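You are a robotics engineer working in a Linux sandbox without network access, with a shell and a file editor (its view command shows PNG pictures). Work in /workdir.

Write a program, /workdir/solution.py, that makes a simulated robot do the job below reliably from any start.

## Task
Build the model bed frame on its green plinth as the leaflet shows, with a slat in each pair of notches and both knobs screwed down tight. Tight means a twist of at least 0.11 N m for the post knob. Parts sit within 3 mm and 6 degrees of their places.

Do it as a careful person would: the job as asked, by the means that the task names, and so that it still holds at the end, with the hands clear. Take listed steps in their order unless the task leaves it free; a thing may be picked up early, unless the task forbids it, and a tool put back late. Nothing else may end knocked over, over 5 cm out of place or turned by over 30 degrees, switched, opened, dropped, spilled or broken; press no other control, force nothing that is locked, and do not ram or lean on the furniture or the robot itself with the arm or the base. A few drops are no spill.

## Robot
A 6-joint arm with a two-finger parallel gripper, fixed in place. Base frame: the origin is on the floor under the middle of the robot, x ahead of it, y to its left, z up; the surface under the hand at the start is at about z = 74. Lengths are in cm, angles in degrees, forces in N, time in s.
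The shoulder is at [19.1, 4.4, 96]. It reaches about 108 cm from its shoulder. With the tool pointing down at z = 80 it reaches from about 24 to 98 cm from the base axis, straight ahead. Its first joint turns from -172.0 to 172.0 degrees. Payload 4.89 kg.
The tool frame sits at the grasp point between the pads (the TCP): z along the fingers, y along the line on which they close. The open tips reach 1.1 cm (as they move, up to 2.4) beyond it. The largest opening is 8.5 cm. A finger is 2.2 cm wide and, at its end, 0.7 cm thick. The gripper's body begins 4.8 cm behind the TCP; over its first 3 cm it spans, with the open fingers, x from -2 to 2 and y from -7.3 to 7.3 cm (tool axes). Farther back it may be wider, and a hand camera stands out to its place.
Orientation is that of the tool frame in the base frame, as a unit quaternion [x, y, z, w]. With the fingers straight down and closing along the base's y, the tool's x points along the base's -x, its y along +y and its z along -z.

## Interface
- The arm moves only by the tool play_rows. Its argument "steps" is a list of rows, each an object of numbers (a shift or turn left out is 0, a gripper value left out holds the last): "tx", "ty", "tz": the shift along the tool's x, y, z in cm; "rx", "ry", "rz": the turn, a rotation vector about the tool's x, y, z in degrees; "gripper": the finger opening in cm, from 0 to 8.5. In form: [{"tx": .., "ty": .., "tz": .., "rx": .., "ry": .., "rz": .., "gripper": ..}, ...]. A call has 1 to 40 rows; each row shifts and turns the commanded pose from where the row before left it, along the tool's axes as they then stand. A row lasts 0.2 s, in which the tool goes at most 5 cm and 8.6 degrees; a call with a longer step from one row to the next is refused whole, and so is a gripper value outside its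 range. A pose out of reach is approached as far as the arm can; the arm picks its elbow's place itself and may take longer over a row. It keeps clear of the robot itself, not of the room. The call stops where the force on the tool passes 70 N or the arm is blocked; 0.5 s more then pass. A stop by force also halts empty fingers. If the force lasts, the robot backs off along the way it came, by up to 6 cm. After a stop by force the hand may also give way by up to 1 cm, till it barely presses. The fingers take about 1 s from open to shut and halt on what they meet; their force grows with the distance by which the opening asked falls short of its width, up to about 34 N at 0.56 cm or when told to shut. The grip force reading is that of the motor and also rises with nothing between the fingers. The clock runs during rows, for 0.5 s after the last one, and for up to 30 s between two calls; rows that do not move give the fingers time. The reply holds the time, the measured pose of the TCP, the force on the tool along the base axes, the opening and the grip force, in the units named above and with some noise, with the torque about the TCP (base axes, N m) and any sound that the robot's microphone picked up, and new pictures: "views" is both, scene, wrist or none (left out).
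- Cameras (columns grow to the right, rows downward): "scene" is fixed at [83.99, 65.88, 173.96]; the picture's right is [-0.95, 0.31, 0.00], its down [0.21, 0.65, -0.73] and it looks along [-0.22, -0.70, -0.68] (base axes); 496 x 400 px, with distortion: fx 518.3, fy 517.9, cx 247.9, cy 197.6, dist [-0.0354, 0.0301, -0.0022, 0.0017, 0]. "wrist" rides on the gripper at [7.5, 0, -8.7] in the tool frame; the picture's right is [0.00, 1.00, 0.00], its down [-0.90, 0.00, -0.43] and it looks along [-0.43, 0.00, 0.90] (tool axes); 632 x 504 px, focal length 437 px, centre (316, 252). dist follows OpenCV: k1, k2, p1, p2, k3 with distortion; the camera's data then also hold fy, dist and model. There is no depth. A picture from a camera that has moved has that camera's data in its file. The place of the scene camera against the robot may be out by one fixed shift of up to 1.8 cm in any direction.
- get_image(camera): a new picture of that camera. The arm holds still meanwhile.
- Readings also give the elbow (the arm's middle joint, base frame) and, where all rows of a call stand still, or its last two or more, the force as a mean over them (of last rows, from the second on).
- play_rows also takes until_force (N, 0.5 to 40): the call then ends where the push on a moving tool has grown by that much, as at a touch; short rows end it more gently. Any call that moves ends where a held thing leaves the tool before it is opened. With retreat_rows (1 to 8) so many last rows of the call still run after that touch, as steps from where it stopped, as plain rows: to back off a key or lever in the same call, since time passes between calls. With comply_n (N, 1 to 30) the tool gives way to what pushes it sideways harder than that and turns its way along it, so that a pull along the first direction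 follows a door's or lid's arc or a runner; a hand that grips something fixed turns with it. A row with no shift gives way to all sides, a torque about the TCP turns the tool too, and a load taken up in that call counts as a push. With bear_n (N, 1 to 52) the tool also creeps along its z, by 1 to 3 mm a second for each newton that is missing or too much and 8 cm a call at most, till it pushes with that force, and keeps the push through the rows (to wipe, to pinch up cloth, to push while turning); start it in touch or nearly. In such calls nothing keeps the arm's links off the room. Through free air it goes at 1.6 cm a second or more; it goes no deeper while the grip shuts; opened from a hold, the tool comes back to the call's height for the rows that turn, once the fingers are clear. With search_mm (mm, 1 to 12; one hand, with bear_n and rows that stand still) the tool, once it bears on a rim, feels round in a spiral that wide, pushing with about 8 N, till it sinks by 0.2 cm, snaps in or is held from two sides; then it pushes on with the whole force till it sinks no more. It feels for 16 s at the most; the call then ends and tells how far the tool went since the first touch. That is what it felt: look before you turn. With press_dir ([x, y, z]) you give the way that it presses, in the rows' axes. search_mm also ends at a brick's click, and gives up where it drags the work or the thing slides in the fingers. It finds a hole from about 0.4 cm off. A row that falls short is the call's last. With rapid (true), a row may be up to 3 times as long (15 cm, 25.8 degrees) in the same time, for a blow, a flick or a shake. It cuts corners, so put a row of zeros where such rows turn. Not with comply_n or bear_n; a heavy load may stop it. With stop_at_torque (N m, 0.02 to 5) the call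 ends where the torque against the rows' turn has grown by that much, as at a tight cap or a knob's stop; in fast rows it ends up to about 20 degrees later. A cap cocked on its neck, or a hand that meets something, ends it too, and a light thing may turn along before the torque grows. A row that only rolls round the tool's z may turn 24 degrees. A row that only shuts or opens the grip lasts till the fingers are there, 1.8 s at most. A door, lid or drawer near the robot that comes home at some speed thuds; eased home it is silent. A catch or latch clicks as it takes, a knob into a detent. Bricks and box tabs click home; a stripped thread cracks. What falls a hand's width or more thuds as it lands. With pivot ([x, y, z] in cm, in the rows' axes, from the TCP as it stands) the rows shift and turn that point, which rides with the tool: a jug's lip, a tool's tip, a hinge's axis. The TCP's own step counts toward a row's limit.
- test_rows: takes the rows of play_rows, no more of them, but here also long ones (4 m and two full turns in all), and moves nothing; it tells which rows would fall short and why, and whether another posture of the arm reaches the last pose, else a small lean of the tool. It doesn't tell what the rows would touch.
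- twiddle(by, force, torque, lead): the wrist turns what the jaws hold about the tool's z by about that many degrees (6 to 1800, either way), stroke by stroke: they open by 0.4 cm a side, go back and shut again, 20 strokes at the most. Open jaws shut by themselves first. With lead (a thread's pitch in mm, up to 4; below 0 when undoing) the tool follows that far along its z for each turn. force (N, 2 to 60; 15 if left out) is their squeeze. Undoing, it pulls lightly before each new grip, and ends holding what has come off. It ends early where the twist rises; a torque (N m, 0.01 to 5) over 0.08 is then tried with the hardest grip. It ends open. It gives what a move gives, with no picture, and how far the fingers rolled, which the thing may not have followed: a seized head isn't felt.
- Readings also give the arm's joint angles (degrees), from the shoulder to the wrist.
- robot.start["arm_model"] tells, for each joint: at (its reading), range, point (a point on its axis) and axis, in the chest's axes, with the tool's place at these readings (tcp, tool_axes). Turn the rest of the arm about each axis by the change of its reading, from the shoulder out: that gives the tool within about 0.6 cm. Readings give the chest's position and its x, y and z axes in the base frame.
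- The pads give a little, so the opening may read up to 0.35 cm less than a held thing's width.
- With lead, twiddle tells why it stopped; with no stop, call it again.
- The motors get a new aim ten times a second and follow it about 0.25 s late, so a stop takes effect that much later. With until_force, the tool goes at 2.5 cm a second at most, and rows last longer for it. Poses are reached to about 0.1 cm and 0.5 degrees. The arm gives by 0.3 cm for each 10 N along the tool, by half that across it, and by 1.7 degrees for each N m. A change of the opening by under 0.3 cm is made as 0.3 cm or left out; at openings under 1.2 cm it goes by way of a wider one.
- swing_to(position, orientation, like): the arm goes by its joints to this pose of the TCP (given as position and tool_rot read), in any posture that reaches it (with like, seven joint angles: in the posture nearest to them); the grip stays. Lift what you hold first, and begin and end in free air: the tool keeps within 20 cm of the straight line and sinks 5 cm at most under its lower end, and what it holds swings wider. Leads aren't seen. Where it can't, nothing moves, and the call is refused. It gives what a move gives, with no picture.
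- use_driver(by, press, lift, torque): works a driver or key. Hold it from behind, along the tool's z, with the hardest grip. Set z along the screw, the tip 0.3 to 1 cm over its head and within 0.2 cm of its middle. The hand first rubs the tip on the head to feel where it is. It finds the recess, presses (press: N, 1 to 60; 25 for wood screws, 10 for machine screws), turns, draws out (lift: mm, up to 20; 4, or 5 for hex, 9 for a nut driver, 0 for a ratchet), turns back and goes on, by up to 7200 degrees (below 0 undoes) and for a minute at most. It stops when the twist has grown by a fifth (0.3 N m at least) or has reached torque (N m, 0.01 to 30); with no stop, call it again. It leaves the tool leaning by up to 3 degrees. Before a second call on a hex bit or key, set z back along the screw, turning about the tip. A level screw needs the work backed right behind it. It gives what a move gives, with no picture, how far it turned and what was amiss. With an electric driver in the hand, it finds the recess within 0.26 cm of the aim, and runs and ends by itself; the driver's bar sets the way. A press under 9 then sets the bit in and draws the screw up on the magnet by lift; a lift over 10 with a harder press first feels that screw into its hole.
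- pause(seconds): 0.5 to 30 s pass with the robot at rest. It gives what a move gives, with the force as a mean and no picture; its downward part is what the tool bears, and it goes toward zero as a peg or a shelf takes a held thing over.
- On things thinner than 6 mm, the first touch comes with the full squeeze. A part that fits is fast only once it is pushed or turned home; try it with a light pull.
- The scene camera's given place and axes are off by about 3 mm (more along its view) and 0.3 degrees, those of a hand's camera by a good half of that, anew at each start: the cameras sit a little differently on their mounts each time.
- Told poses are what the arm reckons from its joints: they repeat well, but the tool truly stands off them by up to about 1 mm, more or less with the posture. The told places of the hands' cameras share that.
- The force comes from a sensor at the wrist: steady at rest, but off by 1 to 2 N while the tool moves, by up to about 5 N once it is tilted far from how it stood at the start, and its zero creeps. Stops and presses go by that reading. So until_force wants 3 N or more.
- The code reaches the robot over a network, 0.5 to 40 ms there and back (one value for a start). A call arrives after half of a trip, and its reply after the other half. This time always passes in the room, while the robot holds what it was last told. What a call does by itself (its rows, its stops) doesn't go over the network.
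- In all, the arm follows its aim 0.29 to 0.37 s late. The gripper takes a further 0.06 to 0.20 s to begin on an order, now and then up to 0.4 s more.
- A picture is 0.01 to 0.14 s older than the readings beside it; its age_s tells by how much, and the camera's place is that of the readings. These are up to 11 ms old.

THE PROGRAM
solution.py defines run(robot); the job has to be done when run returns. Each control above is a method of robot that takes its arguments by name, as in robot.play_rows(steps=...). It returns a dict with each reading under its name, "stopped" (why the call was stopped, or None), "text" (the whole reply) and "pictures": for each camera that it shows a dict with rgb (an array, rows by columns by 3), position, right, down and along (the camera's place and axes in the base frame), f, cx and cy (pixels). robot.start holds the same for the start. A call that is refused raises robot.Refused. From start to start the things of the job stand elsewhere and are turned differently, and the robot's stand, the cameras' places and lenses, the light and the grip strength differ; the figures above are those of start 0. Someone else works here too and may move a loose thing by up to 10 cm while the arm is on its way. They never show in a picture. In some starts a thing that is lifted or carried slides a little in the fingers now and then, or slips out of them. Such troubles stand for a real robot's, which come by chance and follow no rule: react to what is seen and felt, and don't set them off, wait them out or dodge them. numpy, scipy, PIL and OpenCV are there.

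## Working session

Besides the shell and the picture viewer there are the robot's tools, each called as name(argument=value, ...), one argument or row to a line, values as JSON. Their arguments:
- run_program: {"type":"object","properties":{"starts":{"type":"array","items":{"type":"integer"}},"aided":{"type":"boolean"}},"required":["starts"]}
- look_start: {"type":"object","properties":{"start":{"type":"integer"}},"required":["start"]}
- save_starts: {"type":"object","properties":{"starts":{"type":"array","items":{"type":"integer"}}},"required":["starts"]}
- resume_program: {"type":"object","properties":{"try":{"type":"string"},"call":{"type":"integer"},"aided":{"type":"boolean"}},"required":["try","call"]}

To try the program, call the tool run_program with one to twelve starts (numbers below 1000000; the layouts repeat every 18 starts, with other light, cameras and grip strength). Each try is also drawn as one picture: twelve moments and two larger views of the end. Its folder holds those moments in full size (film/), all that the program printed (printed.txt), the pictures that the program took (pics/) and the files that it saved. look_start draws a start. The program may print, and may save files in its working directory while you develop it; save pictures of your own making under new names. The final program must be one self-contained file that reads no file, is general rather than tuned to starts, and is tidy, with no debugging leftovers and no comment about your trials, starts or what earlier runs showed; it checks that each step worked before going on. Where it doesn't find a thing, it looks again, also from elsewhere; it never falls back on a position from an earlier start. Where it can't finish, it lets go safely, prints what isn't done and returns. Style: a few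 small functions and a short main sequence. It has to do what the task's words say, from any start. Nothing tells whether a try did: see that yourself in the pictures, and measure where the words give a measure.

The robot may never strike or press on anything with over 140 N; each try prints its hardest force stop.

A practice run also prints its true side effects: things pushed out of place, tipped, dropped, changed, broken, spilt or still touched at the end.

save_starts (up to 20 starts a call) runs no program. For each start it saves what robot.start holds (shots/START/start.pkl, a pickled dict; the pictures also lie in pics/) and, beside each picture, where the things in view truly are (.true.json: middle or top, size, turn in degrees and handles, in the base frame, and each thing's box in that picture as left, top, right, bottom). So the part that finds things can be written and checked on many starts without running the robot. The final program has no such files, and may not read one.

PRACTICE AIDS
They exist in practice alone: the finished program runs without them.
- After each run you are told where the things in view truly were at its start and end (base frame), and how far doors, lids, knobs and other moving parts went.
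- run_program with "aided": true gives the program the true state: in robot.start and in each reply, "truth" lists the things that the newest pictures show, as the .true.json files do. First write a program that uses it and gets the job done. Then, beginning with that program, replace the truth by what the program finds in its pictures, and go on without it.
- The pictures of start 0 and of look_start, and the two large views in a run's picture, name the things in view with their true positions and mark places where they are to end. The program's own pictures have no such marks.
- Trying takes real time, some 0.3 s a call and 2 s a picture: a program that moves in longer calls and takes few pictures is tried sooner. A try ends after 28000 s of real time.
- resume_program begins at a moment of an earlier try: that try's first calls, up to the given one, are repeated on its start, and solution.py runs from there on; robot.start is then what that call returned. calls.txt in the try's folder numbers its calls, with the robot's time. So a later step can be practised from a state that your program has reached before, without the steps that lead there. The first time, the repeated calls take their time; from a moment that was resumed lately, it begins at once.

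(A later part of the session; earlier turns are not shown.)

View /workdir/tmp/m.png

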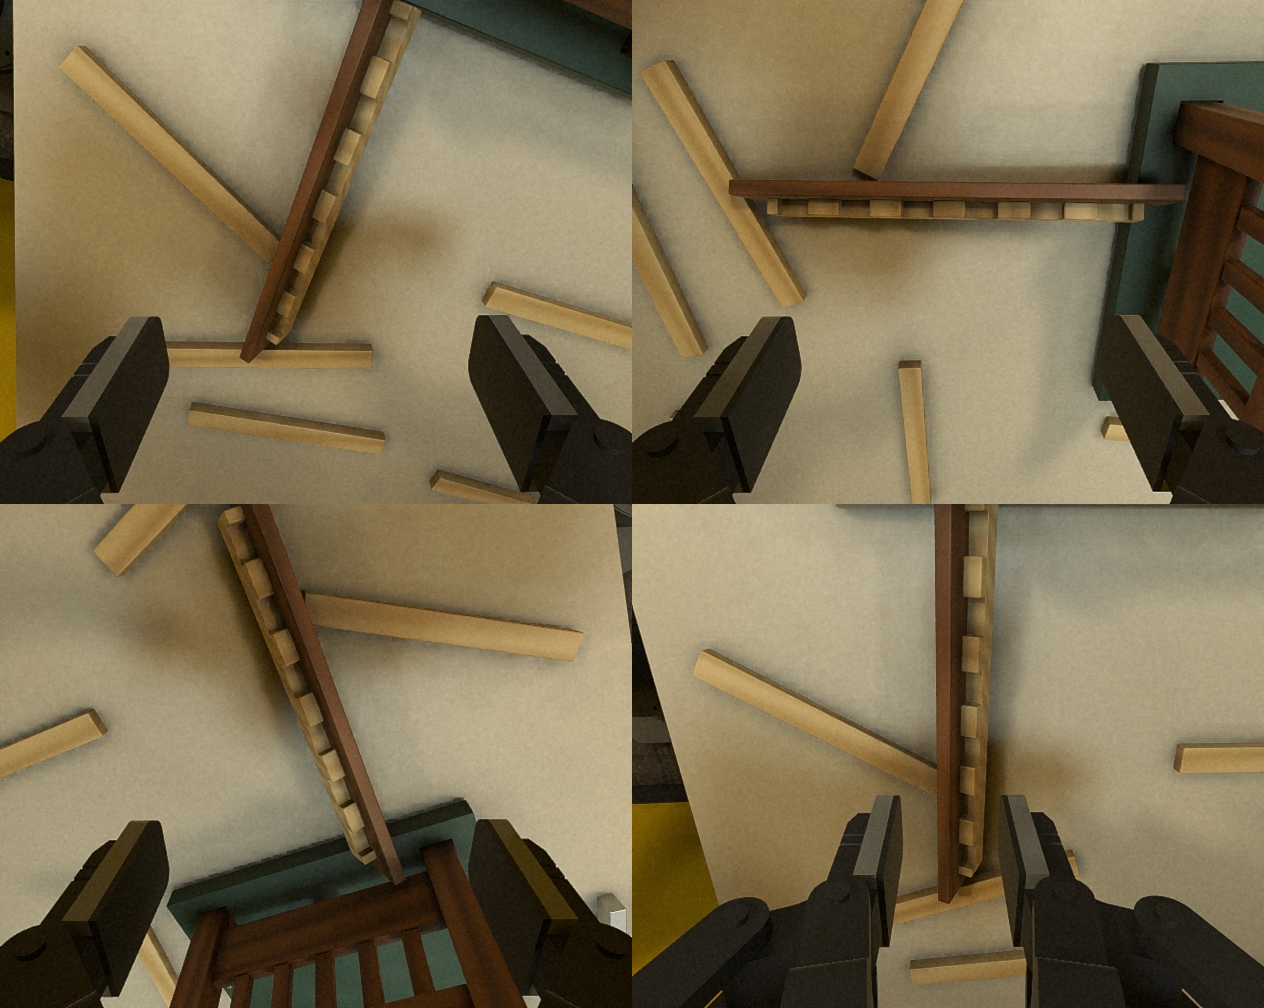

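```bash
cd /workdir; ls; ls dev; wc -l dev/*.py; cat dev/mk.sh; cat dev/a_geom.py dev/b_shapes.py
```

```text
__pycache__
data
dev
dev_ctx5
old
pics
py
runs
shots
solution.py
start0
tmp
a_geom.py
b_shapes.py
c_arm.py
d_edges.py
e_find.py
ed.py
f_plan.py
g_hand.py
h_main.py
mk.sh
rl.py
scen.py
sum.sh
util.py
y_survey.py
z_dev.py
   70 dev/a_geom.py
  165 dev/b_shapes.py
  108 dev/c_arm.py
  159 dev/d_edges.py
  127 dev/e_find.py
    4 dev/ed.py
  135 dev/f_plan.py
  365 dev/g_hand.py
   33 dev/h_main.py
   49 dev/rl.py
   38 dev/scen.py
   28 dev/util.py
    6 dev/y_survey.py
   66 dev/z_dev.py
 1353 total
cd /workdir; cat dev/[a-h]_*.py "$@" > solution.py; python -m py_compile solution.py && wc -l solution.py
"""Builds the model bed frame on its plinth: headboard, footboard, rails, beam, slats, knobs.

Every thing is a small model made of boxes. Colour finds it roughly in the hand camera's pictures,
its edges then fix it closely: on the table, in the fingers and on the bed. Lengths are in cm.
"""
from collections import Counter, namedtuple
from contextlib import suppress
from functools import cached_property, lru_cache, partial
from itertools import product

import cv2
import numpy as np
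from numpy.linalg import inv, norm
from scipy.spatial.transform import Rotation

TABLE = 74.0
X, Y, Z = np.eye(3)
SIDES = (-1, 1)


class Trouble(Exception):
    """A step did not work."""


# ------------------------------------------------------------------ poses

def pose(shift=(0, 0, 0), turn=(0, 0, 0)):
    """A 4x4 pose from a shift and a rotation vector in degrees."""
    T = np.eye(4)
    T[:3] = np.c_[Rotation.from_rotvec(np.array(turn, float), degrees=True).as_matrix(), shift]
    return T


def frame(origin, x, z):
    return np.vstack([np.c_[x, np.cross(z, x), z, origin], [0, 0, 0, 1]])


def turn_of(T):
    return Rotation.from_matrix(T[:3, :3]).as_rotvec(degrees=True)


def apply(T, points):
    return points @ T[:3, :3].T + T[:3, 3]


def unit(v):
    return v / norm(v, axis=-1, keepdims=True)


def heading(degrees):
    return pose(turn=degrees * Z)[:3, 0]


def bearing(v):
    return np.degrees(np.arctan2(v[1], v[0]))


def raised(T, height):
    return pose(height * Z) @ T


def levelled(T):
    return pose(T[:3, 3], bearing(T[:3, 0]) * Z)


def pointing_down(position, yaw):
    """The tool pointing down, with its camera looking toward the given heading."""
    return frame(position, -heading(yaw), -Z)


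# ------------------------------------------------------------------ shapes

def box(x, y, z):
    """A box from its three ranges; a single number stands for that much to either side of zero."""
    return np.sort([r if np.ndim(r) else (-r, r) for r in (x, y, z)]).T.astype(float)


def around(middle, half):
    return middle - half, middle + half


def gaps(boxes, points):
    """Each point's distance from the nearest box, below zero inside one."""
    beyond = np.maximum(boxes[:, 0] - points[:, None], points[:, None] - boxes[:, 1])
    return (norm(np.maximum(beyond, 0), axis=2) + np.minimum(beyond.max(2), 0)).min(1)


def hidden(boxes, eye, points):
    """Whether a box stands between each point and the eye."""
    rays = (eye - points + 1e-9)[:, None]
    a, b = (boxes[:, 0] + 0.02 - points[:, None]) / rays, (boxes[:, 1] - 0.02 - points[:, None]) / rays
    return (np.minimum(a, b).max(2).clip(0) < np.maximum(a, b).min(2).clip(max=1)).any(1)


def skin(boxes, spacing=1.2):
    """Points all over the faces of some boxes."""
    points = []
    for low, high in boxes:
        grid = np.array(list(product(*[np.linspace(a, b, int((b - a) / spacing) + 2) for a, b in zip(low, high)])))
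        points.append(grid[((grid == low) | (grid == high)).any(1)])
    return np.vstack(points)


def box_edges(boxes, spacing=0.3):
    """Points on the outer edges of a body made of boxes, each with the directions along and out of its edge."""
    edges = []
    for (low, high), axis, corner in product(boxes, range(3), product((0, 1), repeat=2)):
        count = max(1, int((high - low)[axis] / spacing))
        along, u, v = np.roll(np.eye(3), -axis, axis=0)
        points = low + (high - low) * (np.outer(np.arange(0.5, count) / count, along) + corner @ np.array([u, v]))
        quarters = np.array([i * u + j * v for i, j in product(SIDES, SIDES)])
        filled = np.array([gaps(boxes, points + 0.02 * quarter) < 0 for quarter in quarters]).T
        edges += [(point, along, -unit(flags @ quarters)) for point, flags in zip(points, filled) if sum(flags) == 1]
    return edges


def ring(radius, height, facing):
    return [(radius * heading(a) + height * Z, heading(a + 90), unit(heading(a) + facing * Z))
            for a in range(0, 360, 12)]


def board(height, *panels):
    """Two posts with panels between them, and three brackets on the +y side."""
    boxes = [*panels, box(7, 0.4, (2.2, 6.2)), box(0.66, (0.4, 2), (2.3, 2.6))]
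    for side in SIDES:
        boxes += [box(around(8 * side, 1), 1, (0, height)), box(around(8 * side, 0.46), (1, 2.4), (2.7, 3)),
                  box((0.66 * side, 0.91 * side), (0.4, 2), (2.3, 3.7))]
        boxes += [box(around(8 * side + 0.59 * wall, 0.13), (1, 2.4), (2.7, 4.6)) for wall in SIDES]
    return boxes


def stripes(*limits):
    return zip(limits[::2], limits[1::2])


def sheet(z):
    """How far back the leaflet's leaning sheet is at that height."""
    return 0.577 * z - 9.9


NOTCHES = 3.4 * (np.arange(6) - 2.5)
BOXES = {name: np.array(boxes) for name, boxes in {
    "plinth": [box(15, 10.8, (0, 1))]
    + [box(x, 10.8, (1, 1.8)) for x in stripes(-15, -13.56, -11.44, 11.44, 13.56, 15)]
    + [box(around(12.5 * end, 1.06), y, (1, 1.8))
       for end in SIDES for y in stripes(-10.8, -9.06, -6.94, 6.94, 9.06, 10.8)],
    "headboard": board(12.5, box(7, 0.4, (10, 11.8)),
                       *[box(around(2.4 * k, 0.5), 0.27, (6.2, 10)) for k in range(-2, 3)],
                       *[box(around(8 * side, 0.25), 0.25, (12.5, 13.6)) for side in SIDES]),
    "footboard": board(7.2),
    "rail": [box(11.4, 0.4, (0, 3)), box(10, (0.4, 1.3), (0, 1.2))]
    + [box(x, (0.4, 1.3), (1.2, 1.8)) for x in stripes(-10, *np.ravel([around(n, 0.86) for n in NOTCHES]), 10)],
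    "beam": [box(12, 0.6, (0, 1.6))],
    "slat": [box(7.5, 0.8, (0, 0.9))],
    "knob": [box(0.7, 0.7, (0, 1.25)), box(1.1, 0.5, (1.25, 2.3)), box(0.5, 1.1, (1.25, 2.3)),
             box(0.86, 0.86, (1.25, 2.3)), box(0.35, 0.35, (2.3, 2.9))],
    "leaflet": [box(21, (sheet(z), 9.7), (z, z + 2.05)) for z in np.arange(13) * 2.05],
}.items()}
EDGES = {name: np.array(box_edges(boxes)) for name, boxes in BOXES.items()}
# Shiny parts show other lines: the beam the ends of its flat top, a knob its rings.
EDGES["beam"] = np.array([edge for edge in EDGES["beam"] if edge[1] @ X and edge[2] @ Z > 0]
                         + [((11.91 * end, y, 1.6), Y, 0 * Z) for end in SIDES for y in np.linspace(-0.5, 0.5, 11)])
EDGES["knob"] = np.vstack([ring(1.05, 0, -1), ring(1.06, 0.3, 1), ring(1.24, 1.14, -1), ring(1.2, 2.35, 1),
                           ring(0.5, 2.92, 1)])
CORNERS = {name: EDGES[name][:, 0] if name == "knob" else skin(boxes, 50) for name, boxes in BOXES.items()}
# The turns about its x at which a part that has fallen over comes to rest.
ROLLS = {"headboard": (90, -100), "footboard": (90, -90), "rail": (90, -90, -127), "beam": (90,), "slat": (90,),
         "knob": (90, 140)}


@lru_cache
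def resting(name, roll):
    """The pose of a part that lies at the origin, turned about its x by that much."""
    if not roll:
        return np.eye(4)
    _, y, z = apply(pose(turn=roll * X), CORNERS[name]).T
    return pose((0, -(y.min() + y.max()) / 2, -z.min()), roll * X)


def hand_boxes(opening):
    """The gripper, its linkage and its camera, in the tool frame."""
    half, tip = opening / 2, 2.4 - 1.3 * (opening / 8.5) ** 3
    boxes = [box(2, 3.8, (-9, -4.8)), box(3.8, 3.8, (-20, -9)),
             box((5.5, 10.3), 2.5, (-12.5, -7.8)), box((-5.4, -3), 2.2, (-13, -7.7))]
    for side in SIDES:
        boxes += [box(1.1, (side * half, side * (half + thick)), (tip - back, tip - front))
                  for thick, front, back in ((0.7, 0, 1), (1.05, 1, 2), (1.4, 2, 3.8))]
        boxes += [box(2, (side * half, side * min(half + 2.9 + 0.47 * k, 6 + 0.31 * half)), around(tip - 4.3 - k, 0.5))
                  for k in range(7)]
    return np.array(boxes)


@lru_cache
def hand_skin(opening):
    """Points all over the hand, with a margin everywhere but at the pads."""
    boxes = hand_boxes(opening)
    boxes[boxes[:, 1, 2] < -1] += [[-0.25], [0.25]]
    points = skin(boxes)
    return points[gaps(boxes, points) > -0.01]


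class Thing:
    def __init__(self, name, where):
        self.name, self.pose, self.boxes, self.place = name, where, BOXES[name], np.eye(4)
        self.hull = np.array([self.boxes[:, 0].min(0), self.boxes[:, 1].max(0)])[..., None]
        self.doubtful = False

    @property
    def position(self):
        return self.pose[:3, 3]

    @property
    def middle(self):
        return apply(self.pose, self.hull.mean(0)[:, 0])

    @property
    def roll(self):
        return max((0, *ROLLS[self.name]), key=lambda roll: resting(self.name, roll)[2, :3] @ self.pose[2, :3])


def set_poses(things, poses):
    for thing, where in zip(things, poses):
        thing.pose = where


def clearance(points, things, least):
    """How near the points come to the things, if that is less than the given distance."""
    for thing in things:
        local = thing.pose[:3, :3].T @ points.T - (thing.position @ thing.pose[:3, :3])[:, None]
        near = local.T[((local > thing.hull[0] - least) & (local < thing.hull[1] + least)).all(0)]
        if len(near) and least > -0.3:
            least = min(least, gaps(thing.boxes, near).min())
    return least
```

```bash
cd /workdir; cat dev/c_arm.py dev/d_edges.py dev/e_find.py
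```

```text
# ------------------------------------------------------------------ the arm

BASE, SIDE_STEP, HAND, WRIST, HOUSING, ARM, REACH = np.array([6.0, 0, 96]), 13.4, 24.2, 10.0, 6.0, 81.7, 109
MOUNT = frame([7.5, 0, -8.76], Y, unit(np.array([-0.4313, 0, 0.9022])))


def wrist(position, z):
    """The middles of the wrist's three housings, and the tool's x when the last joint reads zero."""
    last = position - HAND * z
    swing = bearing(last - BASE) - np.degrees(np.arcsin(SIDE_STEP / norm((last - BASE)[:2])))
    left = heading(swing + 90)
    back = unit(np.cross(left, z))
    return np.array([last, last + WRIST * back, last + WRIST * back - SIDE_STEP * left]), back


def roll_of(T):
    back = wrist(T[:3, 3], T[:3, 2])[1]
    return np.degrees(np.arctan2(-back @ T[:3, 1], back @ T[:3, 0]))


def stretch(T):
    return norm(wrist(T[:3, 3], T[:3, 2])[0][2] - BASE)


def reachable(T):
    return 28 < stretch(T) < ARM - 0.25 and abs(roll_of(T)) < 172


def drawn_in(T):
    """The pose, shifted toward the robot as far as it takes to be within reach."""
    while stretch(T) > ARM - 0.5:
        T = pose(-0.3 * heading(bearing(T[:3, 3] - BASE))) @ T
    return T


def room_for(T, opening, things):
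    """The gap, up to 2.5 cm, that the hand, the wrist and the forearm leave to the things."""
    housings = wrist(T[:3, 3], T[:3, 2])[0]
    spine = np.vstack([np.linspace(a, b, 6) for a, b in zip(housings, [*housings[1:], (housings[2] + BASE) / 2])])
    return clearance(apply(T, hand_skin(opening)), things, clearance(spine, things, HOUSING + 2.5) - HOUSING)


def over_table(T, opening):
    """How high the hand and the wrist keep over the table."""
    housings = wrist(T[:3, 3], T[:3, 2])[0]
    return min(apply(T, hand_skin(opening))[:, 2].min(), housings[:, 2].min() - HOUSING) - TABLE


def overhang(T, points, walls):
    """How far the wrist, or some points that ride with the tool, go beyond each of the walls."""
    housings = wrist(T[:3, 3], T[:3, 2])[0]
    return np.vstack([beyond(walls, housings) + HOUSING, beyond(walls, apply(T, points))]).max(0).clip(0)


def between(A, B, step=4.0):
    """Poses along the straight way from A to B, the last joint keeping within its range."""
    a, b = roll_of(A), np.clip(roll_of(B), -173, 173)
    lean = np.degrees(np.arccos(np.clip(A[:3, 2] @ B[:3, 2], -1, 1)))
    shift = norm(B[:3, 3] - A[:3, 3])
    count = int(max(shift / step, (abs(b - a) + lean + shift) / 6)) + 1
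    way = []
    for share in np.arange(1, count + 1) / count:
        mixed = A + share * (B - A)
        position, z = mixed[:3, 3], unit(mixed[:3, 2])
        way.append(frame(position, wrist(position, z)[1], z) @ pose(turn=(a + share * (b - a)) * Z))
    return way


def through(poses, step):
    return [T for A, B in zip(poses, poses[1:]) for T in between(A, B, step)]


class Arm:
    def __init__(self, robot):
        self.robot, self.mount = robot, MOUNT
        self.read(robot.start)

    def read(self, reply):
        self.reply, self.width = reply, reply["grip_width"]
        self.tool = pose(reply["position"], Rotation.from_quat(reply["tool_rot"]).as_rotvec(degrees=True))
        return reply["stopped"]

    def follow(self, way, **options):
        """Plays one row for each pose; returns why the arm was stopped, if it was."""
        steps = [inv(A) @ B for A, B in zip([self.tool] + way, way)]
        rows = [dict(zip(("tx", "ty", "tz", "rx", "ry", "rz"), map(float, [*T[:3, 3], *turn_of(T)]))) for T in steps]
        for first in range(0, len(rows), 40):
            if self.read(self.robot.play_rows(steps=rows[first:first + 40], **options)):
                return self.reply["stopped"]
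        return None

    def settle(self, goal):
        """The arm's aim moves in steps of 0.1 cm and half a degree: takes the nearest one."""
        for _ in range(2):
            shift = np.round((goal - self.tool)[:3, 3] / 0.1) * 0.1
            turn = np.round(turn_of(goal @ inv(self.tool)) / 0.5) * 0.5
            if shift[:2].any() or turn.any():
                aim = pose(turn=turn) @ self.tool
                aim[:3, 3] = self.tool[:3, 3] + shift
                self.follow([aim])

    def grip(self, opening):
        self.read(self.robot.play_rows(steps=[{"gripper": float(opening)}]))

    def look(self):
        return View(self.robot.get_image(camera="wrist")["pictures"]["wrist"], self)


# ------------------------------------------------------------------ fixing things by their edges

ROUNDING = 0.09
# How far a thing may be from where it is thought to be: along and about its x, y and z.
SPOTTED, ROUGHLY, ASKEW = (2.2, 1, 0, 0, 0, 4), (0.8, 0.8, 0, 0, 0, 4), (0.8, 0.8, 1, 8, 8, 4)
AS_GRIPPED, SLID = (0.3, 0.1, 0, 0, 0, 0.5), (1.5, 0.15, 1.5, 0, 8, 1)
AT_REST, NUDGED = (0.15, 0.15, 0.15, 0.2, 0.2, 0.5), (0.5, 0.5, 0.15, 0.2, 0.2, 1.5)
SEATED, TOPPLED, PROPPED = (0.12, 0.12, 0, 0, 0, 0.5), (1.4, 1.4, 0, 0, 0, 8), (1.4, 1.4, 1, 0, 5, 8)
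Edges = namedtuple("Edges", "points slopes weights contrast")


class View:
    """A picture of the hand camera, with the hand's pose as it was taken."""

    def __init__(self, picture, arm):
        self.arm, self.hand = arm, hand_boxes(arm.width)[4:] + [[-0.15], [0.15]]
        self.rgb = cv2.GaussianBlur(picture["rgb"].astype(np.float32), (0, 0), 0.7)
        self.f, self.centre = picture["f"], np.array([picture["cx"], picture["cy"]]) - 0.5
        self.tool = frame(picture["position"], picture["right"], picture["along"]) @ inv(MOUNT)
        self.tool[:3, 3] = arm.tool[:3, 3]

    @property
    def camera(self):
        return self.tool @ self.arm.mount

    @cached_property
    def shades(self):
        return shades_of(self)

    def project(self, points):
        seen = apply(inv(self.camera), points)
        return self.centre + self.f * seen[..., :2] / seen[..., 2:].clip(0.5)

    def sees(self, points, things):
        """Whether each point lies in the picture, hidden by neither a thing nor the fingers."""
        pixels, eye = self.project(points), self.camera[:3, 3]
        clear = ((pixels > 4) & (pixels < np.array(self.rgb.shape[1::-1]) - 5)).all(1)
        for boxes, where in [(self.hand, self.tool)] + [(thing.boxes, thing.pose) for thing in things]:
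            clear[clear] = ~hidden(boxes, apply(inv(where), eye), apply(inv(where), points[clear]))
        return clear

    def contrast(self, pixels, tangents, reach):
        """The change of colour along a line across each edge point, in steps of half a pixel."""
        lines = pixels[:, None] + np.arange(-reach - 0.5, reach + 0.6, 0.5)[:, None] * across(tangents)[:, None]
        colours = np.zeros(lines.shape[:2] + (3,))
        for offset in (-1.5, 0, 1.5) if len(pixels) else ():
            spots = (lines + offset * tangents[:, None]).astype(np.float32)
            colours += cv2.remap(self.rgb, spots, None, cv2.INTER_CUBIC, borderMode=cv2.BORDER_REPLICATE) / 3
        return norm(colours[:, 2:] - colours[:, :-2], axis=2)

    def edges(self, group, things, reach):
        """The group's visible edge points, with their shift across the edge in pixels for each cm they move.
        A rounded edge shows where the line of sight grazes it; edges within the outline count for less."""
        edges = np.vstack([EDGES[thing.name] @ thing.pose[:3, :3].T + np.outer(X, thing.position) for thing in group])
        points, along, out = edges[self.sees(edges[:, 0], things)].transpose(1, 0, 2)
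        side = unit(np.cross(along, points - self.camera[:3, 3]))
        grazing = (side * out).sum(1)[:, None]
        outline = abs(grazing) > 0.707
        points = points + ROUNDING * (np.where(outline, np.sign(grazing) * side, out) - 1.414 * out)
        pixels = self.project(points)
        tangents, *slopes = (100 * (self.project(points + 0.01 * way) - pixels) + 1e-9 for way in (along, X, Y, Z))
        weights = np.where(outline, 1, (0.6 - abs(grazing)).clip(0))[:, 0] * norm(tangents, axis=1).clip(0, 20) / 20
        slopes = (np.array(slopes) * across(unit(tangents))).sum(2).T
        return Edges(points, slopes, weights, self.contrast(pixels, unit(tangents), reach))


def across(tangents):
    return tangents[:, ::-1] * (1, -1)


def joined(found):
    return Edges(*map(np.concatenate, zip(*found)))


def levers(where, edges):
    """Pixel shifts of edge points for each cm and degree that they move in the given frame."""
    slopes = edges.slopes @ where[:3, :3]
    return np.hstack([slopes, np.radians(np.cross(apply(inv(where), edges.points), slopes))])


def nearest_edges(contrast):
    """How many pixels off its line's middle each point's edge lies, and how distinct it is."""
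    offsets = (np.arange(contrast.shape[1]) - contrast.shape[1] // 2)[1:-1] / 2
    before, here, after = contrast[:, :-2], contrast[:, 1:-1], contrast[:, 2:]
    peaks = here * (here > before) * (here >= after)
    best = np.arange(len(here)), (peaks * np.exp(-(offsets / offsets[-1]) ** 2)).argmax(1)
    fine = 0.25 * (before - after)[best] / (before - 2 * here + after)[best].clip(max=-1e-6)
    return offsets[best[1]] + fine.clip(-0.25, 0.25), np.interp(peaks[best], (3, 15), (0, 1))


def solve(J, edges, spread, moved, tolerance):
    """The small move that best lays the points on their nearest edges, held back by its expected spread;
    and the share of the points that it lays there."""
    offsets, distinct = nearest_edges(edges.contrast)
    step, stiffness = np.zeros(J.shape[1]), 4 / np.square(spread)
    for _ in range(8):
        weights = edges.weights * distinct / (1 + ((J @ step - offsets) / tolerance) ** 2)
        step = np.linalg.solve(J.T @ (J * weights[:, None]) + np.diag(stiffness),
                               J.T @ (weights * offsets) - stiffness * moved)
    return step, np.average((abs(J @ step - offsets) < 1.2) * (distinct > 0.1), weights=edges.weights)


def search(J, edges, spread, moved):
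    """The move within the spread that lays most edge points on edges of the picture."""
    some, dice = np.arange(len(J))[::len(J) // 600 + 1], np.random.default_rng(0)
    strength = edges.weights[:, None] * edges.contrast / (edges.contrast + 10)
    best, last = np.zeros(6), strength.shape[1] - 1
    for share in (1, 0.3, 1, 0.1, 1, 0.3, 0.1):
        tries = best + share * spread * dice.uniform(-1, 1, (1000, 6)) * (dice.random((1000, 6)) < 0.5)
        tries = np.vstack([best, tries.clip(-spread - moved, spread - moved)])
        columns = np.rint(2 * tries @ J[some].T + last / 2).astype(int).clip(0, last)
        best = tries[(strength[some, columns].sum(1) - norm((moved + tries) / spread, axis=1)).argmax()]
    return best


def fit(group, views, things, spread):
    """Moves the group as one body, in its first member's levelled frame, till its edges match the views.
    Returns the share of its visible edges that lie on edges of the pictures."""
    spread, moved, share = np.maximum(spread, 1e-4), np.zeros(6), 0
    for reach in ([60, 30] if spread[:3].max() > 0.15 else []) + [4, 3, 2]:
        edges, anchor = joined(view.edges(group, things, reach) for view in views), levelled(group[0].pose)
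        if edges.weights.sum() < 5:
            return 0
        if reach > 4:
            step = search(levers(anchor, edges), edges, spread, moved)
        else:
            step, share = solve(levers(anchor, edges), edges, spread, moved, reach / 4)
        moved += step
        set_poses(group, [anchor @ pose(step[:3], step[3:]) @ inv(anchor) @ thing.pose for thing in group])
    return share


def fit_either(group, views, things, near, far, doubt=0.1):
    """Fits the group near its pose, or farther off where that matches better by more than the doubt."""
    before, results = [thing.pose for thing in group], []
    for spread, handicap in ((near, 0), (far, doubt)):
        share = fit(group, views, things, spread)
        results.append((share - handicap, share, [thing.pose for thing in group]))
        set_poses(group, before)
    _, share, poses = max(results, key=lambda result: result[0])
    set_poses(group, poses)
    return share


def calibrate(arm, plinth, views):
    """Finds how the camera sits on its mount from views all round the plinth."""
    arm.mount = MOUNT
    spread, moved = np.array([0.1, 0.1, 0.13, 0.015, 0.015, 0.015, 1, 1, 1e-4, 1e-4, 1e-4, 1]), np.zeros(12)
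    for reach in (8, 6, 4, 3, 2):
        found = [view.edges([plinth], [plinth], reach) for view in views]
        J = np.vstack([np.hstack([-levers(view.camera, edges), levers(plinth.pose, edges)])
                       for view, edges in zip(views, found)])
        step, share = solve(J, joined(found), spread, moved, reach / 3)
        moved += step
        arm.mount = arm.mount @ pose(step[:3], step[3:6])
        plinth.pose = plinth.pose @ pose(step[6:9], step[9:])
    return share


# ------------------------------------------------------------------ finding things by their colours

# Red over green, green over blue and brightness as logarithms against the table's, and how much they vary.
SHADES = {
    "table": ((0, 0, -0.1), (0.035, 0.05, 0.3)), "green": ((-0.29, 0.02, -0.75), (0.07, 0.07, 0.3)),
    "walnut": ((0.31, 0.27, -1.1), (0.08, 0.13, 0.5)), "pine": ((0.12, 0.25, -0.25), (0.04, 0.08, 0.3)),
    "steel": ((-0.05, -0.1, 0), (0.035, 0.05, 0.3)), "brass": ((0.27, 1.1, -0.6), (0.1, 0.45, 0.4)),
    "dark": ((0.05, 0.1, -1.7), (0.1, 0.25, 0.4)), "blue": ((-0.22, -0.28, -0.3), (0.07, 0.08, 0.4)),
}
COLOURS = {"plinth": "green", "leaflet": "green walnut pine dark", "headboard": "walnut", "footboard": "walnut",
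           "rail": "walnut", "beam": "steel", "slat": "pine", "knob": "brass"}
DRAWINGS = np.array([box(around(x, 3.6), 10, around(z, 2.2)) for x, z in product((-13.5, 0, 13.5), (4.3, 11.7, 19.3))])
CELL, CORNER, CELLS, MARGIN = 0.5, np.array([-10, -120, TABLE + 0.5]), 300, 56


def shades_of(view):
    """How likely each pixel is to show each shade. The table's tint is taken from the pixel's surroundings,
    and broad brownish patches count as shadows."""
    red, green, blue = np.log(view.rgb + 4).transpose(2, 0, 1)
    tint = np.dstack([red - green, green - blue, green])
    pale = (norm(tint[..., :2] - (0.04, 0.13), axis=2) < 0.2) & (green > np.percentile(green, 90) - 0.6)
    tint -= np.median(tint[pale], 0) if pale.any() else 0
    brighter_than_floor = tint @ (0, 0.8, 1) > -0.38
    plain = np.float32(norm(tint / (0.09, 0.16, 0.8), axis=2) < 1)[..., None]
    tint -= cv2.blur(tint * plain, (71, 71)) / (cv2.blur(plain, (71, 71))[..., None] + 0.05)
    shadow = cv2.morphologyEx(cv2.blur(tint[..., 1], (5, 5)), cv2.MORPH_OPEN, np.ones((41, 41)))[..., None]
    tint -= shadow.clip(0) * (shadow < 0.9) * (0.35, 1, -0.8)
    odds = {name: (1 + (((tint - usual) / spread) ** 2).sum(2) / 6) ** -4 for name, (usual, spread) in SHADES.items()}
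    total = sum(odds.values())
    odds["table"] *= brighter_than_floor
    return {name: np.float32(odd / total) for name, odd in odds.items()}


def uncovered(view, things):
    """The pixels that show neither the hand nor one of the things."""
    free = np.ones(view.rgb.shape[:2], np.float32)
    for boxes, where in [(view.hand, view.tool)] + [(thing.boxes, thing.pose) for thing in things]:
        for low, high in boxes:
            corners = apply(where, np.array(list(product(*zip(low - 0.15, high + 0.15)))))
            cv2.fillConvexPoly(free, cv2.convexHull(np.int32(view.project(corners))), 0)
    return free


def evidence(views, colours, known, levels):
    """For each cell of a grid over the table, 1 cm a level: how much the views show the colours there."""
    total = np.zeros((len(levels), CELLS, CELLS, 2), np.float32)
    for view in views:
        free = uncovered(view, known)
        picture = np.dstack([sum(view.shades[name] for name in colours.split()) * free, free])
        lens = np.c_[view.f * X, view.f * Y, [*view.centre, 1]] @ inv(view.camera)[:3]
        for layer, level in zip(total, levels):
            grid = np.vstack([np.c_[CELL * X, CELL * Y, CORNER + level * Z], Z])
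            layer += cv2.warpPerspective(picture, lens @ grid, (CELLS, CELLS), flags=cv2.WARP_INVERSE_MAP)
    return total[..., 0] / (total[..., 1] + 0.2)


def table_edges(views, known):
    """The rectangle round the table top, as rows (n, d) for which n . p + d is how far p lies beyond an edge."""
    pale = np.uint8(evidence(views, "table", known, [-0.5])[0] > 0.6)
    patches = cv2.findContours(cv2.morphologyEx(pale, cv2.MORPH_OPEN, np.ones((5, 5))), cv2.RETR_EXTERNAL,
                               cv2.CHAIN_APPROX_SIMPLE)[0]
    patches = [patch for patch in patches if cv2.contourArea(patch) > 600]
    if not patches:
        raise Trouble("the table isn't in sight")
    corners = CORNER + CELL * cv2.approxPolyDP(cv2.convexHull(np.vstack(patches)), 2, True)[:, 0] @ [X, Y]
    longest = max(corners - np.roll(corners, 1, axis=0), key=norm)
    normals = np.array([heading(bearing(longest) + turn) for turn in (0, 90, 180, 270)])
    return np.c_[normals, -(corners @ normals.T).max(0)]


def beyond(edges, points):
    return points @ edges[:, :3].T + edges[:, 3]


@lru_cache
def template(name, roll):
    """Points within a thing, which count for it if they show its colours, and points round it, which count against."""
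    boxes, rest = {"leaflet": DRAWINGS, "rail": BOXES["rail"][:1]}.get(name, BOXES[name]), resting(name, roll)
    corners = apply(rest, skin(boxes, 50))
    low, high = corners.min(0) - (1.3, 1.3, 0), corners.max(0) + (1.3, 1.3, 0)
    points = np.random.default_rng(0).uniform(low, high, (20000, 3))
    points[:, 2] = np.floor(points[:, 2].clip(0)) + 0.5
    if name == "leaflet":
        points[:, 1] = sheet(points[:, 2])
    gap = gaps(boxes, apply(inv(rest), points))
    inner, outer = points[gap < -0.05][:120], points[(gap > 0.6) & (gap < 1.3)][:120]
    return np.vstack([inner, outer]), np.r_[np.full(len(inner), 1 / len(inner)), np.full(len(outer), -1 / len(outer))]


def candidates(name, views, known, height=0, roll=0):
    """The few poses at that height and roll where the colours fit the thing best, with their scores.
    What lies higher than the table lies on the first known thing, the plinth, which doesn't hide it."""
    points, weights = template(name, roll)
    levels, level_of = np.unique(points[:, 2] - 0.5 + height, return_inverse=True)
    grid = CORNER + CELL * np.indices((CELLS, CELLS)).T @ [X, Y]
    volume = evidence(views, COLOURS[name], known[bool(height):], levels)
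    volume = np.pad(volume * (beyond(table_edges(views, []), grid) < -1).all(2), [(0, 0)] + 2 * [(MARGIN, MARGIN)])
    yaws = np.arange(0, {"knob": 1, "plinth": 180, "beam": 180, "slat": 180}.get(name, 360), 4)
    scores = np.zeros((len(yaws), CELLS, CELLS), np.float32)
    for score, yaw in zip(scores, yaws):
        cells = np.rint(apply(pose(turn=yaw * Z), points) / CELL).astype(int) + MARGIN
        for (i, j, _), level, weight in zip(cells, level_of, np.float32(weights)):
            score += weight * volume[level, j:j + CELLS, i:i + CELLS]
    if name in KINDS:
        centre, radius = (known[0].position, 19) if height else (BASE, REACH)
        scores *= norm((grid - centre)[..., :2], axis=2) < radius
    for _ in range(4):
        k, j, i = np.unravel_index(scores.argmax(), scores.shape)
        yield scores[k, j, i], pose(grid[j, i] + (height - 0.5) * Z, yaws[k] * Z) @ resting(name, roll)
        scores[np.cos(np.radians(yaws - yaws[k])) > 0.9, max(j - 4, 0):j + 5, max(i - 4, 0):i + 5] = 0


def find(name, views, known):
    """The thing of that name which the views show best besides the known ones, or None.
    A part may stand on the table, have fallen over there or have been left on the bed."""
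    best, merit, sure = None, 0, False
    others = [(0, roll) for roll in ROLLS[name]] + [(1.8, 0), (6.2, 0)] if name in KINDS else []
    for height, roll in [(0, 0)] + others:
        for score, where in candidates(name, views, known, height, roll) if not sure else ():
            thing = Thing(name, where)
            if score > max(0.15, merit - 1):
                share = 1 if name == "leaflet" else fit([thing], views, known + [thing], ASKEW if height else SPOTTED)
                if share > 0.45 and score + share > max(merit, 1):
                    best, merit, sure = thing, score + share, share > 0.78 and score > 0.45
    return best
```

```bash
cd /workdir; cat dev/f_plan.py; cat dev/h_main.py
```

```text
# ------------------------------------------------------------------ planning

# Where a part is gripped: its middle and width across the jaws, the height of the finger tips, the best
# and the widest offset toward the camera's end; then what carries it, and how deep it is let down there.
Kind = namedtuple("Kind", "middle width tips offset span carrier depth")
KINDS = {
    "headboard": Kind(0, 0.8, 9.0, 3, 5, "plinth", 0.8),
    "footboard": Kind(0, 0.8, 3.9, 3, 5, "plinth", 0.8),
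    "rail": Kind(0.45, 1.7, 0.4, 0, 9, "board", 4.2),
    "beam": Kind(0, 1.2, 0.3, 4.5, 7.5, "board", 4.2),
    "slat": Kind(0, 1.6, 0.2, 1, 6.5, "rail", 1.8),
    "knob": Kind(0, 2.5, 0.9, 0, 0, "headboard", 0.5),
}
# The other parts are bars. When one of these has fallen, the jaws close along its x: the points where they can,
# how far the tips go beyond them, and the width there.
HANDLES = {"headboard": ([(-8, 0, 12.5), (8, 0, 12.5)], 0, 2), "footboard": ([(-8, 0, 7.2), (8, 0, 7.2)], 0.2, 2),
           "knob": ([(0, 0, 1.75)], 0.4, 2.5)}
THREAD, TIGHT = 0.6, 0.17
STEPS = [("headboard", pose((-12.5, 0, 1), -90 * Z)), ("footboard", pose((12.5, 0, 1), 90 * Z)),
         ("rail", pose((0, -8, 4))), ("rail", pose((0, 8, 4), 180 * Z)), ("beam", pose((0, 0, 3.6))),
         *[("slat", pose((x, 0, 5.2), 90 * Z)) for x in NOTCHES],
         *[("knob", pose((-12.5, 8 * side, 13.5 + THREAD))) for side in SIDES]]
Plan = namedtuple("Plan", "pick grasp goal")


def width_of(part):
    if part.roll and part.name not in HANDLES:
        return round(np.ptp(apply(resting(part.name, part.roll), CORNERS[part.name])[:, 1]), 1)
    return HANDLES[part.name][2] if part.roll else KINDS[part.name].width


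def handle_grasps(name):
    """Grasps that can stand a fallen part up by a turn about the line on which the jaws close."""
    points, depth, width = HANDLES[name]
    for point, turn, yaw in product(points, range(-135, 136, 9), (-90, 90)):
        pick = pose(point, turn * X) @ pointing_down((2.4 - depth) * Z, yaw)
        if gaps(hand_boxes(width + 0.5), apply(inv(pick), EDGES[name][:, 0])).min() > 0.1:
            yield 0, pick, pick


@lru_cache
def grasps(name, roll):
    """Ways to hold a part: the cost, and the tool's pose in the part's frame before and after the jaws shut.
    The two differ where the hand leans across a tall part, which the pads then turn in line with them."""
    if roll and name in HANDLES:
        return list(handle_grasps(name))
    kind, found = KINDS[name], []
    offsets = [x for x in kind.offset + 1.5 * np.arange(-8, 8) if abs(x) <= kind.span]
    yaws = range(0, 360, 30 if name == "knob" else 180)
    leans = [0] if roll or name in ("knob", "slat") else (0, -7, 7, -14, 14)
    for yaw, offset, tilt, lean in product(yaws, offsets, range(-42, 43, 6), leans):
        height = kind.tips + np.radians(1.1 * abs(tilt) + (kind.width / 2 + 0.8) * abs(lean))
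        tips = inv(resting(name, roll)) @ pose((0, 0 if roll else kind.middle, height))
        hand = pointing_down(0 * Z, yaw) @ pose(offset * X, tilt * Y) @ pose(-2.4 * Z)
        cost = abs(tilt) / 8 + abs(offset - kind.offset) / 2 + abs(lean) / 1.5
        found.append((cost, tips @ pose(turn=lean * X) @ hand, tips @ hand))
    return found


def stances(name, seat):
    """The poses in which a part may be let go on its seat, each with its cost.
    A slat may lean with one edge in the notches, to keep the hand off the headboard."""
    yaws = {"knob": range(0, 360, 30), "slat": (0, 180), "beam": (0, 180)}.get(name, [0])
    found = [(0, seat)]
    for side, lean in product(SIDES, (12, 15, 18, 21) if name == "slat" else ()):
        found.append((lean / 2, seat @ pose((0, 0.72 * side, 0.2), -lean * side * X) @ pose(-0.8 * side * Y)))
    return [(cost, stance @ pose(turn=yaw * Z)) for (cost, stance), yaw in product(found, yaws)]


def strain(bench, part, T, opening):
    """What it costs to have the tool here at work on the part; infinite where it can't be."""
    others, hand = bench.besides(part), hand_skin(opening)
    if not (reachable(T) and reachable(raised(T, 2))) or over_table(T, opening) < 0:
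        return np.inf
    gap = room_for(T, opening, others)
    if gap < 0.15 or room_for(raised(T, 4), opening, others) < 0.15 or overhang(T, hand, bench.walls).any():
        return np.inf
    return np.clip([1 - gap, (abs(roll_of(T)) - 130) / 80, stretch(T) - ARM + 2.5, 20 * T[2, 2] + 14.5], 0, None).sum()


def plan(bench, part, goals):
    """The cheapest way to take the part where it is and bring it to one of its goals, or None."""
    width, best, limit = width_of(part), None, np.inf
    for cost, pick, grasp in sorted(grasps(part.name, part.roll), key=lambda way: way[0]):
        if cost < limit:
            cost += strain(bench, part, part.pose @ pick, width + 1.2)
        for extra, goal in goals:
            if cost + extra < limit:
                total = cost + extra + strain(bench, part, goal @ grasp, width + 0.5)
                if total < limit:
                    best, limit = Plan(pick, grasp, goal), total
    return best


def free_spots(bench, part, roll):
    """Poses on the table, well within reach, where the part would have room all round; each with its cost."""
    spots, outline = [], skin(part.boxes, 2)
    for radius, azimuth, turn in product(range(55, 86, 6), range(-90, 30, 5), (0, 90, 180, 270)):
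        spot = pose(radius * heading(azimuth) + TABLE * Z, (azimuth + turn) * Z) @ resting(part.name, roll)
        points = apply(spot, outline)
        if beyond(bench.table, points).max() < -5 and (gap := clearance(points, bench.besides(part), 7)) > 2.5:
            spots.append((7 - gap + norm(spot[:3, 3] - part.position) / 15 + abs(roll) / 6, spot))
    return sorted(spots, key=lambda spot: spot[0])[:48]


def props(bench, part):
    """Poses from which a fallen bar tips onto its foot. One end rests on the plinth's edge, which leaves room
    for the lower finger as the hand leans over."""
    plinth, half, found = bench.bed[0], part.boxes[0, 1, 0], []
    edges = [(15 * side, y, 90 - 90 * side) for side in SIDES for y in np.linspace(-9, 9, 5)]
    edges += [(x, 10.8 * side, 90 * side) for side in SIDES for x in np.linspace(-13, 13, 7)]
    rest = resting(part.name, 25 if part.name == "rail" and part.roll > 0 else 30 * np.sign(part.roll))
    for (x, y, outward), swing, end in product(edges, range(-40, 41, 20), (0, 180)):
        ramp = plinth.pose @ pose((x, y, 2.1), (outward + swing) * Z) @ pose(turn=103 / (2 * half - 1.4) * Y)
        spot = ramp @ pose((half - 1.4) * X, end * Z) @ rest
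        points = apply(spot, skin(part.boxes))
        if beyond(bench.table, points).max() < -3 and clearance(points, bench.besides(part), 1) > 0.2:
            found.append((abs(swing) / 40, spot))
    return found


def stroke_for(bench, part):
    """A way to draw a bar toward the robot with the finger tips on its nearer end: their pose and shift; or None."""
    half, _, height = part.boxes[0, 1]
    end = min((apply(part.pose, np.array([end * (half - 1.2), 0, height])) for end in SIDES), key=norm)
    ahead, outline = bearing(end - BASE), apply(part.pose, skin(part.boxes))
    for turn, tilt in product((0, 30, -30, 60, -60), range(6, 49, 6)):
        start, shift = pointing_down(end, ahead) @ pose(turn=-tilt * Y) @ pose((-1.1, 0, -2.4)), -8 * heading(ahead + turn)
        path = np.vstack([outline + share * shift for share in np.linspace(0.2, 1.2, 6)])
        if (strain(bench, part, start, 0) + strain(bench, part, pose(shift) @ start, 0) < np.inf
                and clearance(path, bench.besides(part), 1) > 0.2):
            return start, shift
    return None


# ------------------------------------------------------------------ the job

def build(bench):
    """Does the leaflet's steps that are still to do. The head is the plinth's end nearer to the robot."""
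    plinth = bench.bed[0]
    if len(bench.bed) == 1 and plinth.pose[:3, 0] @ (plinth.position - BASE) < 0:
        plinth.pose = plinth.pose @ pose(turn=180 * Z)
    for name, place in STEPS[len(bench.bed) - 1:]:
        there = [part for part in bench.loose if part.name == name and sits(part, bench.seat(name, place))]
        part = there[0] if there else put_in(bench, name, place)
        if name == "knob":
            tighten(bench, part, place)
            place = raised(place, -THREAD)
        confirm(bench, part, place)
        part.place = place
        bench.loose.remove(part)
        bench.bed.append(part)


def run(robot):
    bench = Bench(robot)
    for turn in 3 * (0, 20, -20, 10):
        try:
            free_hand(bench)
            survey(bench, turn)
            build(bench)
            break
        except (Trouble, robot.Refused) as trouble:
            print(f"Trouble: {trouble}.")
    with suppress(Trouble, robot.Refused):
        free_hand(bench)
    left = [name for name, _ in STEPS[len(bench.bed[1:]):]]
    print(f"Not done: {', '.join(left)}." if left else "The bed is built.")
```

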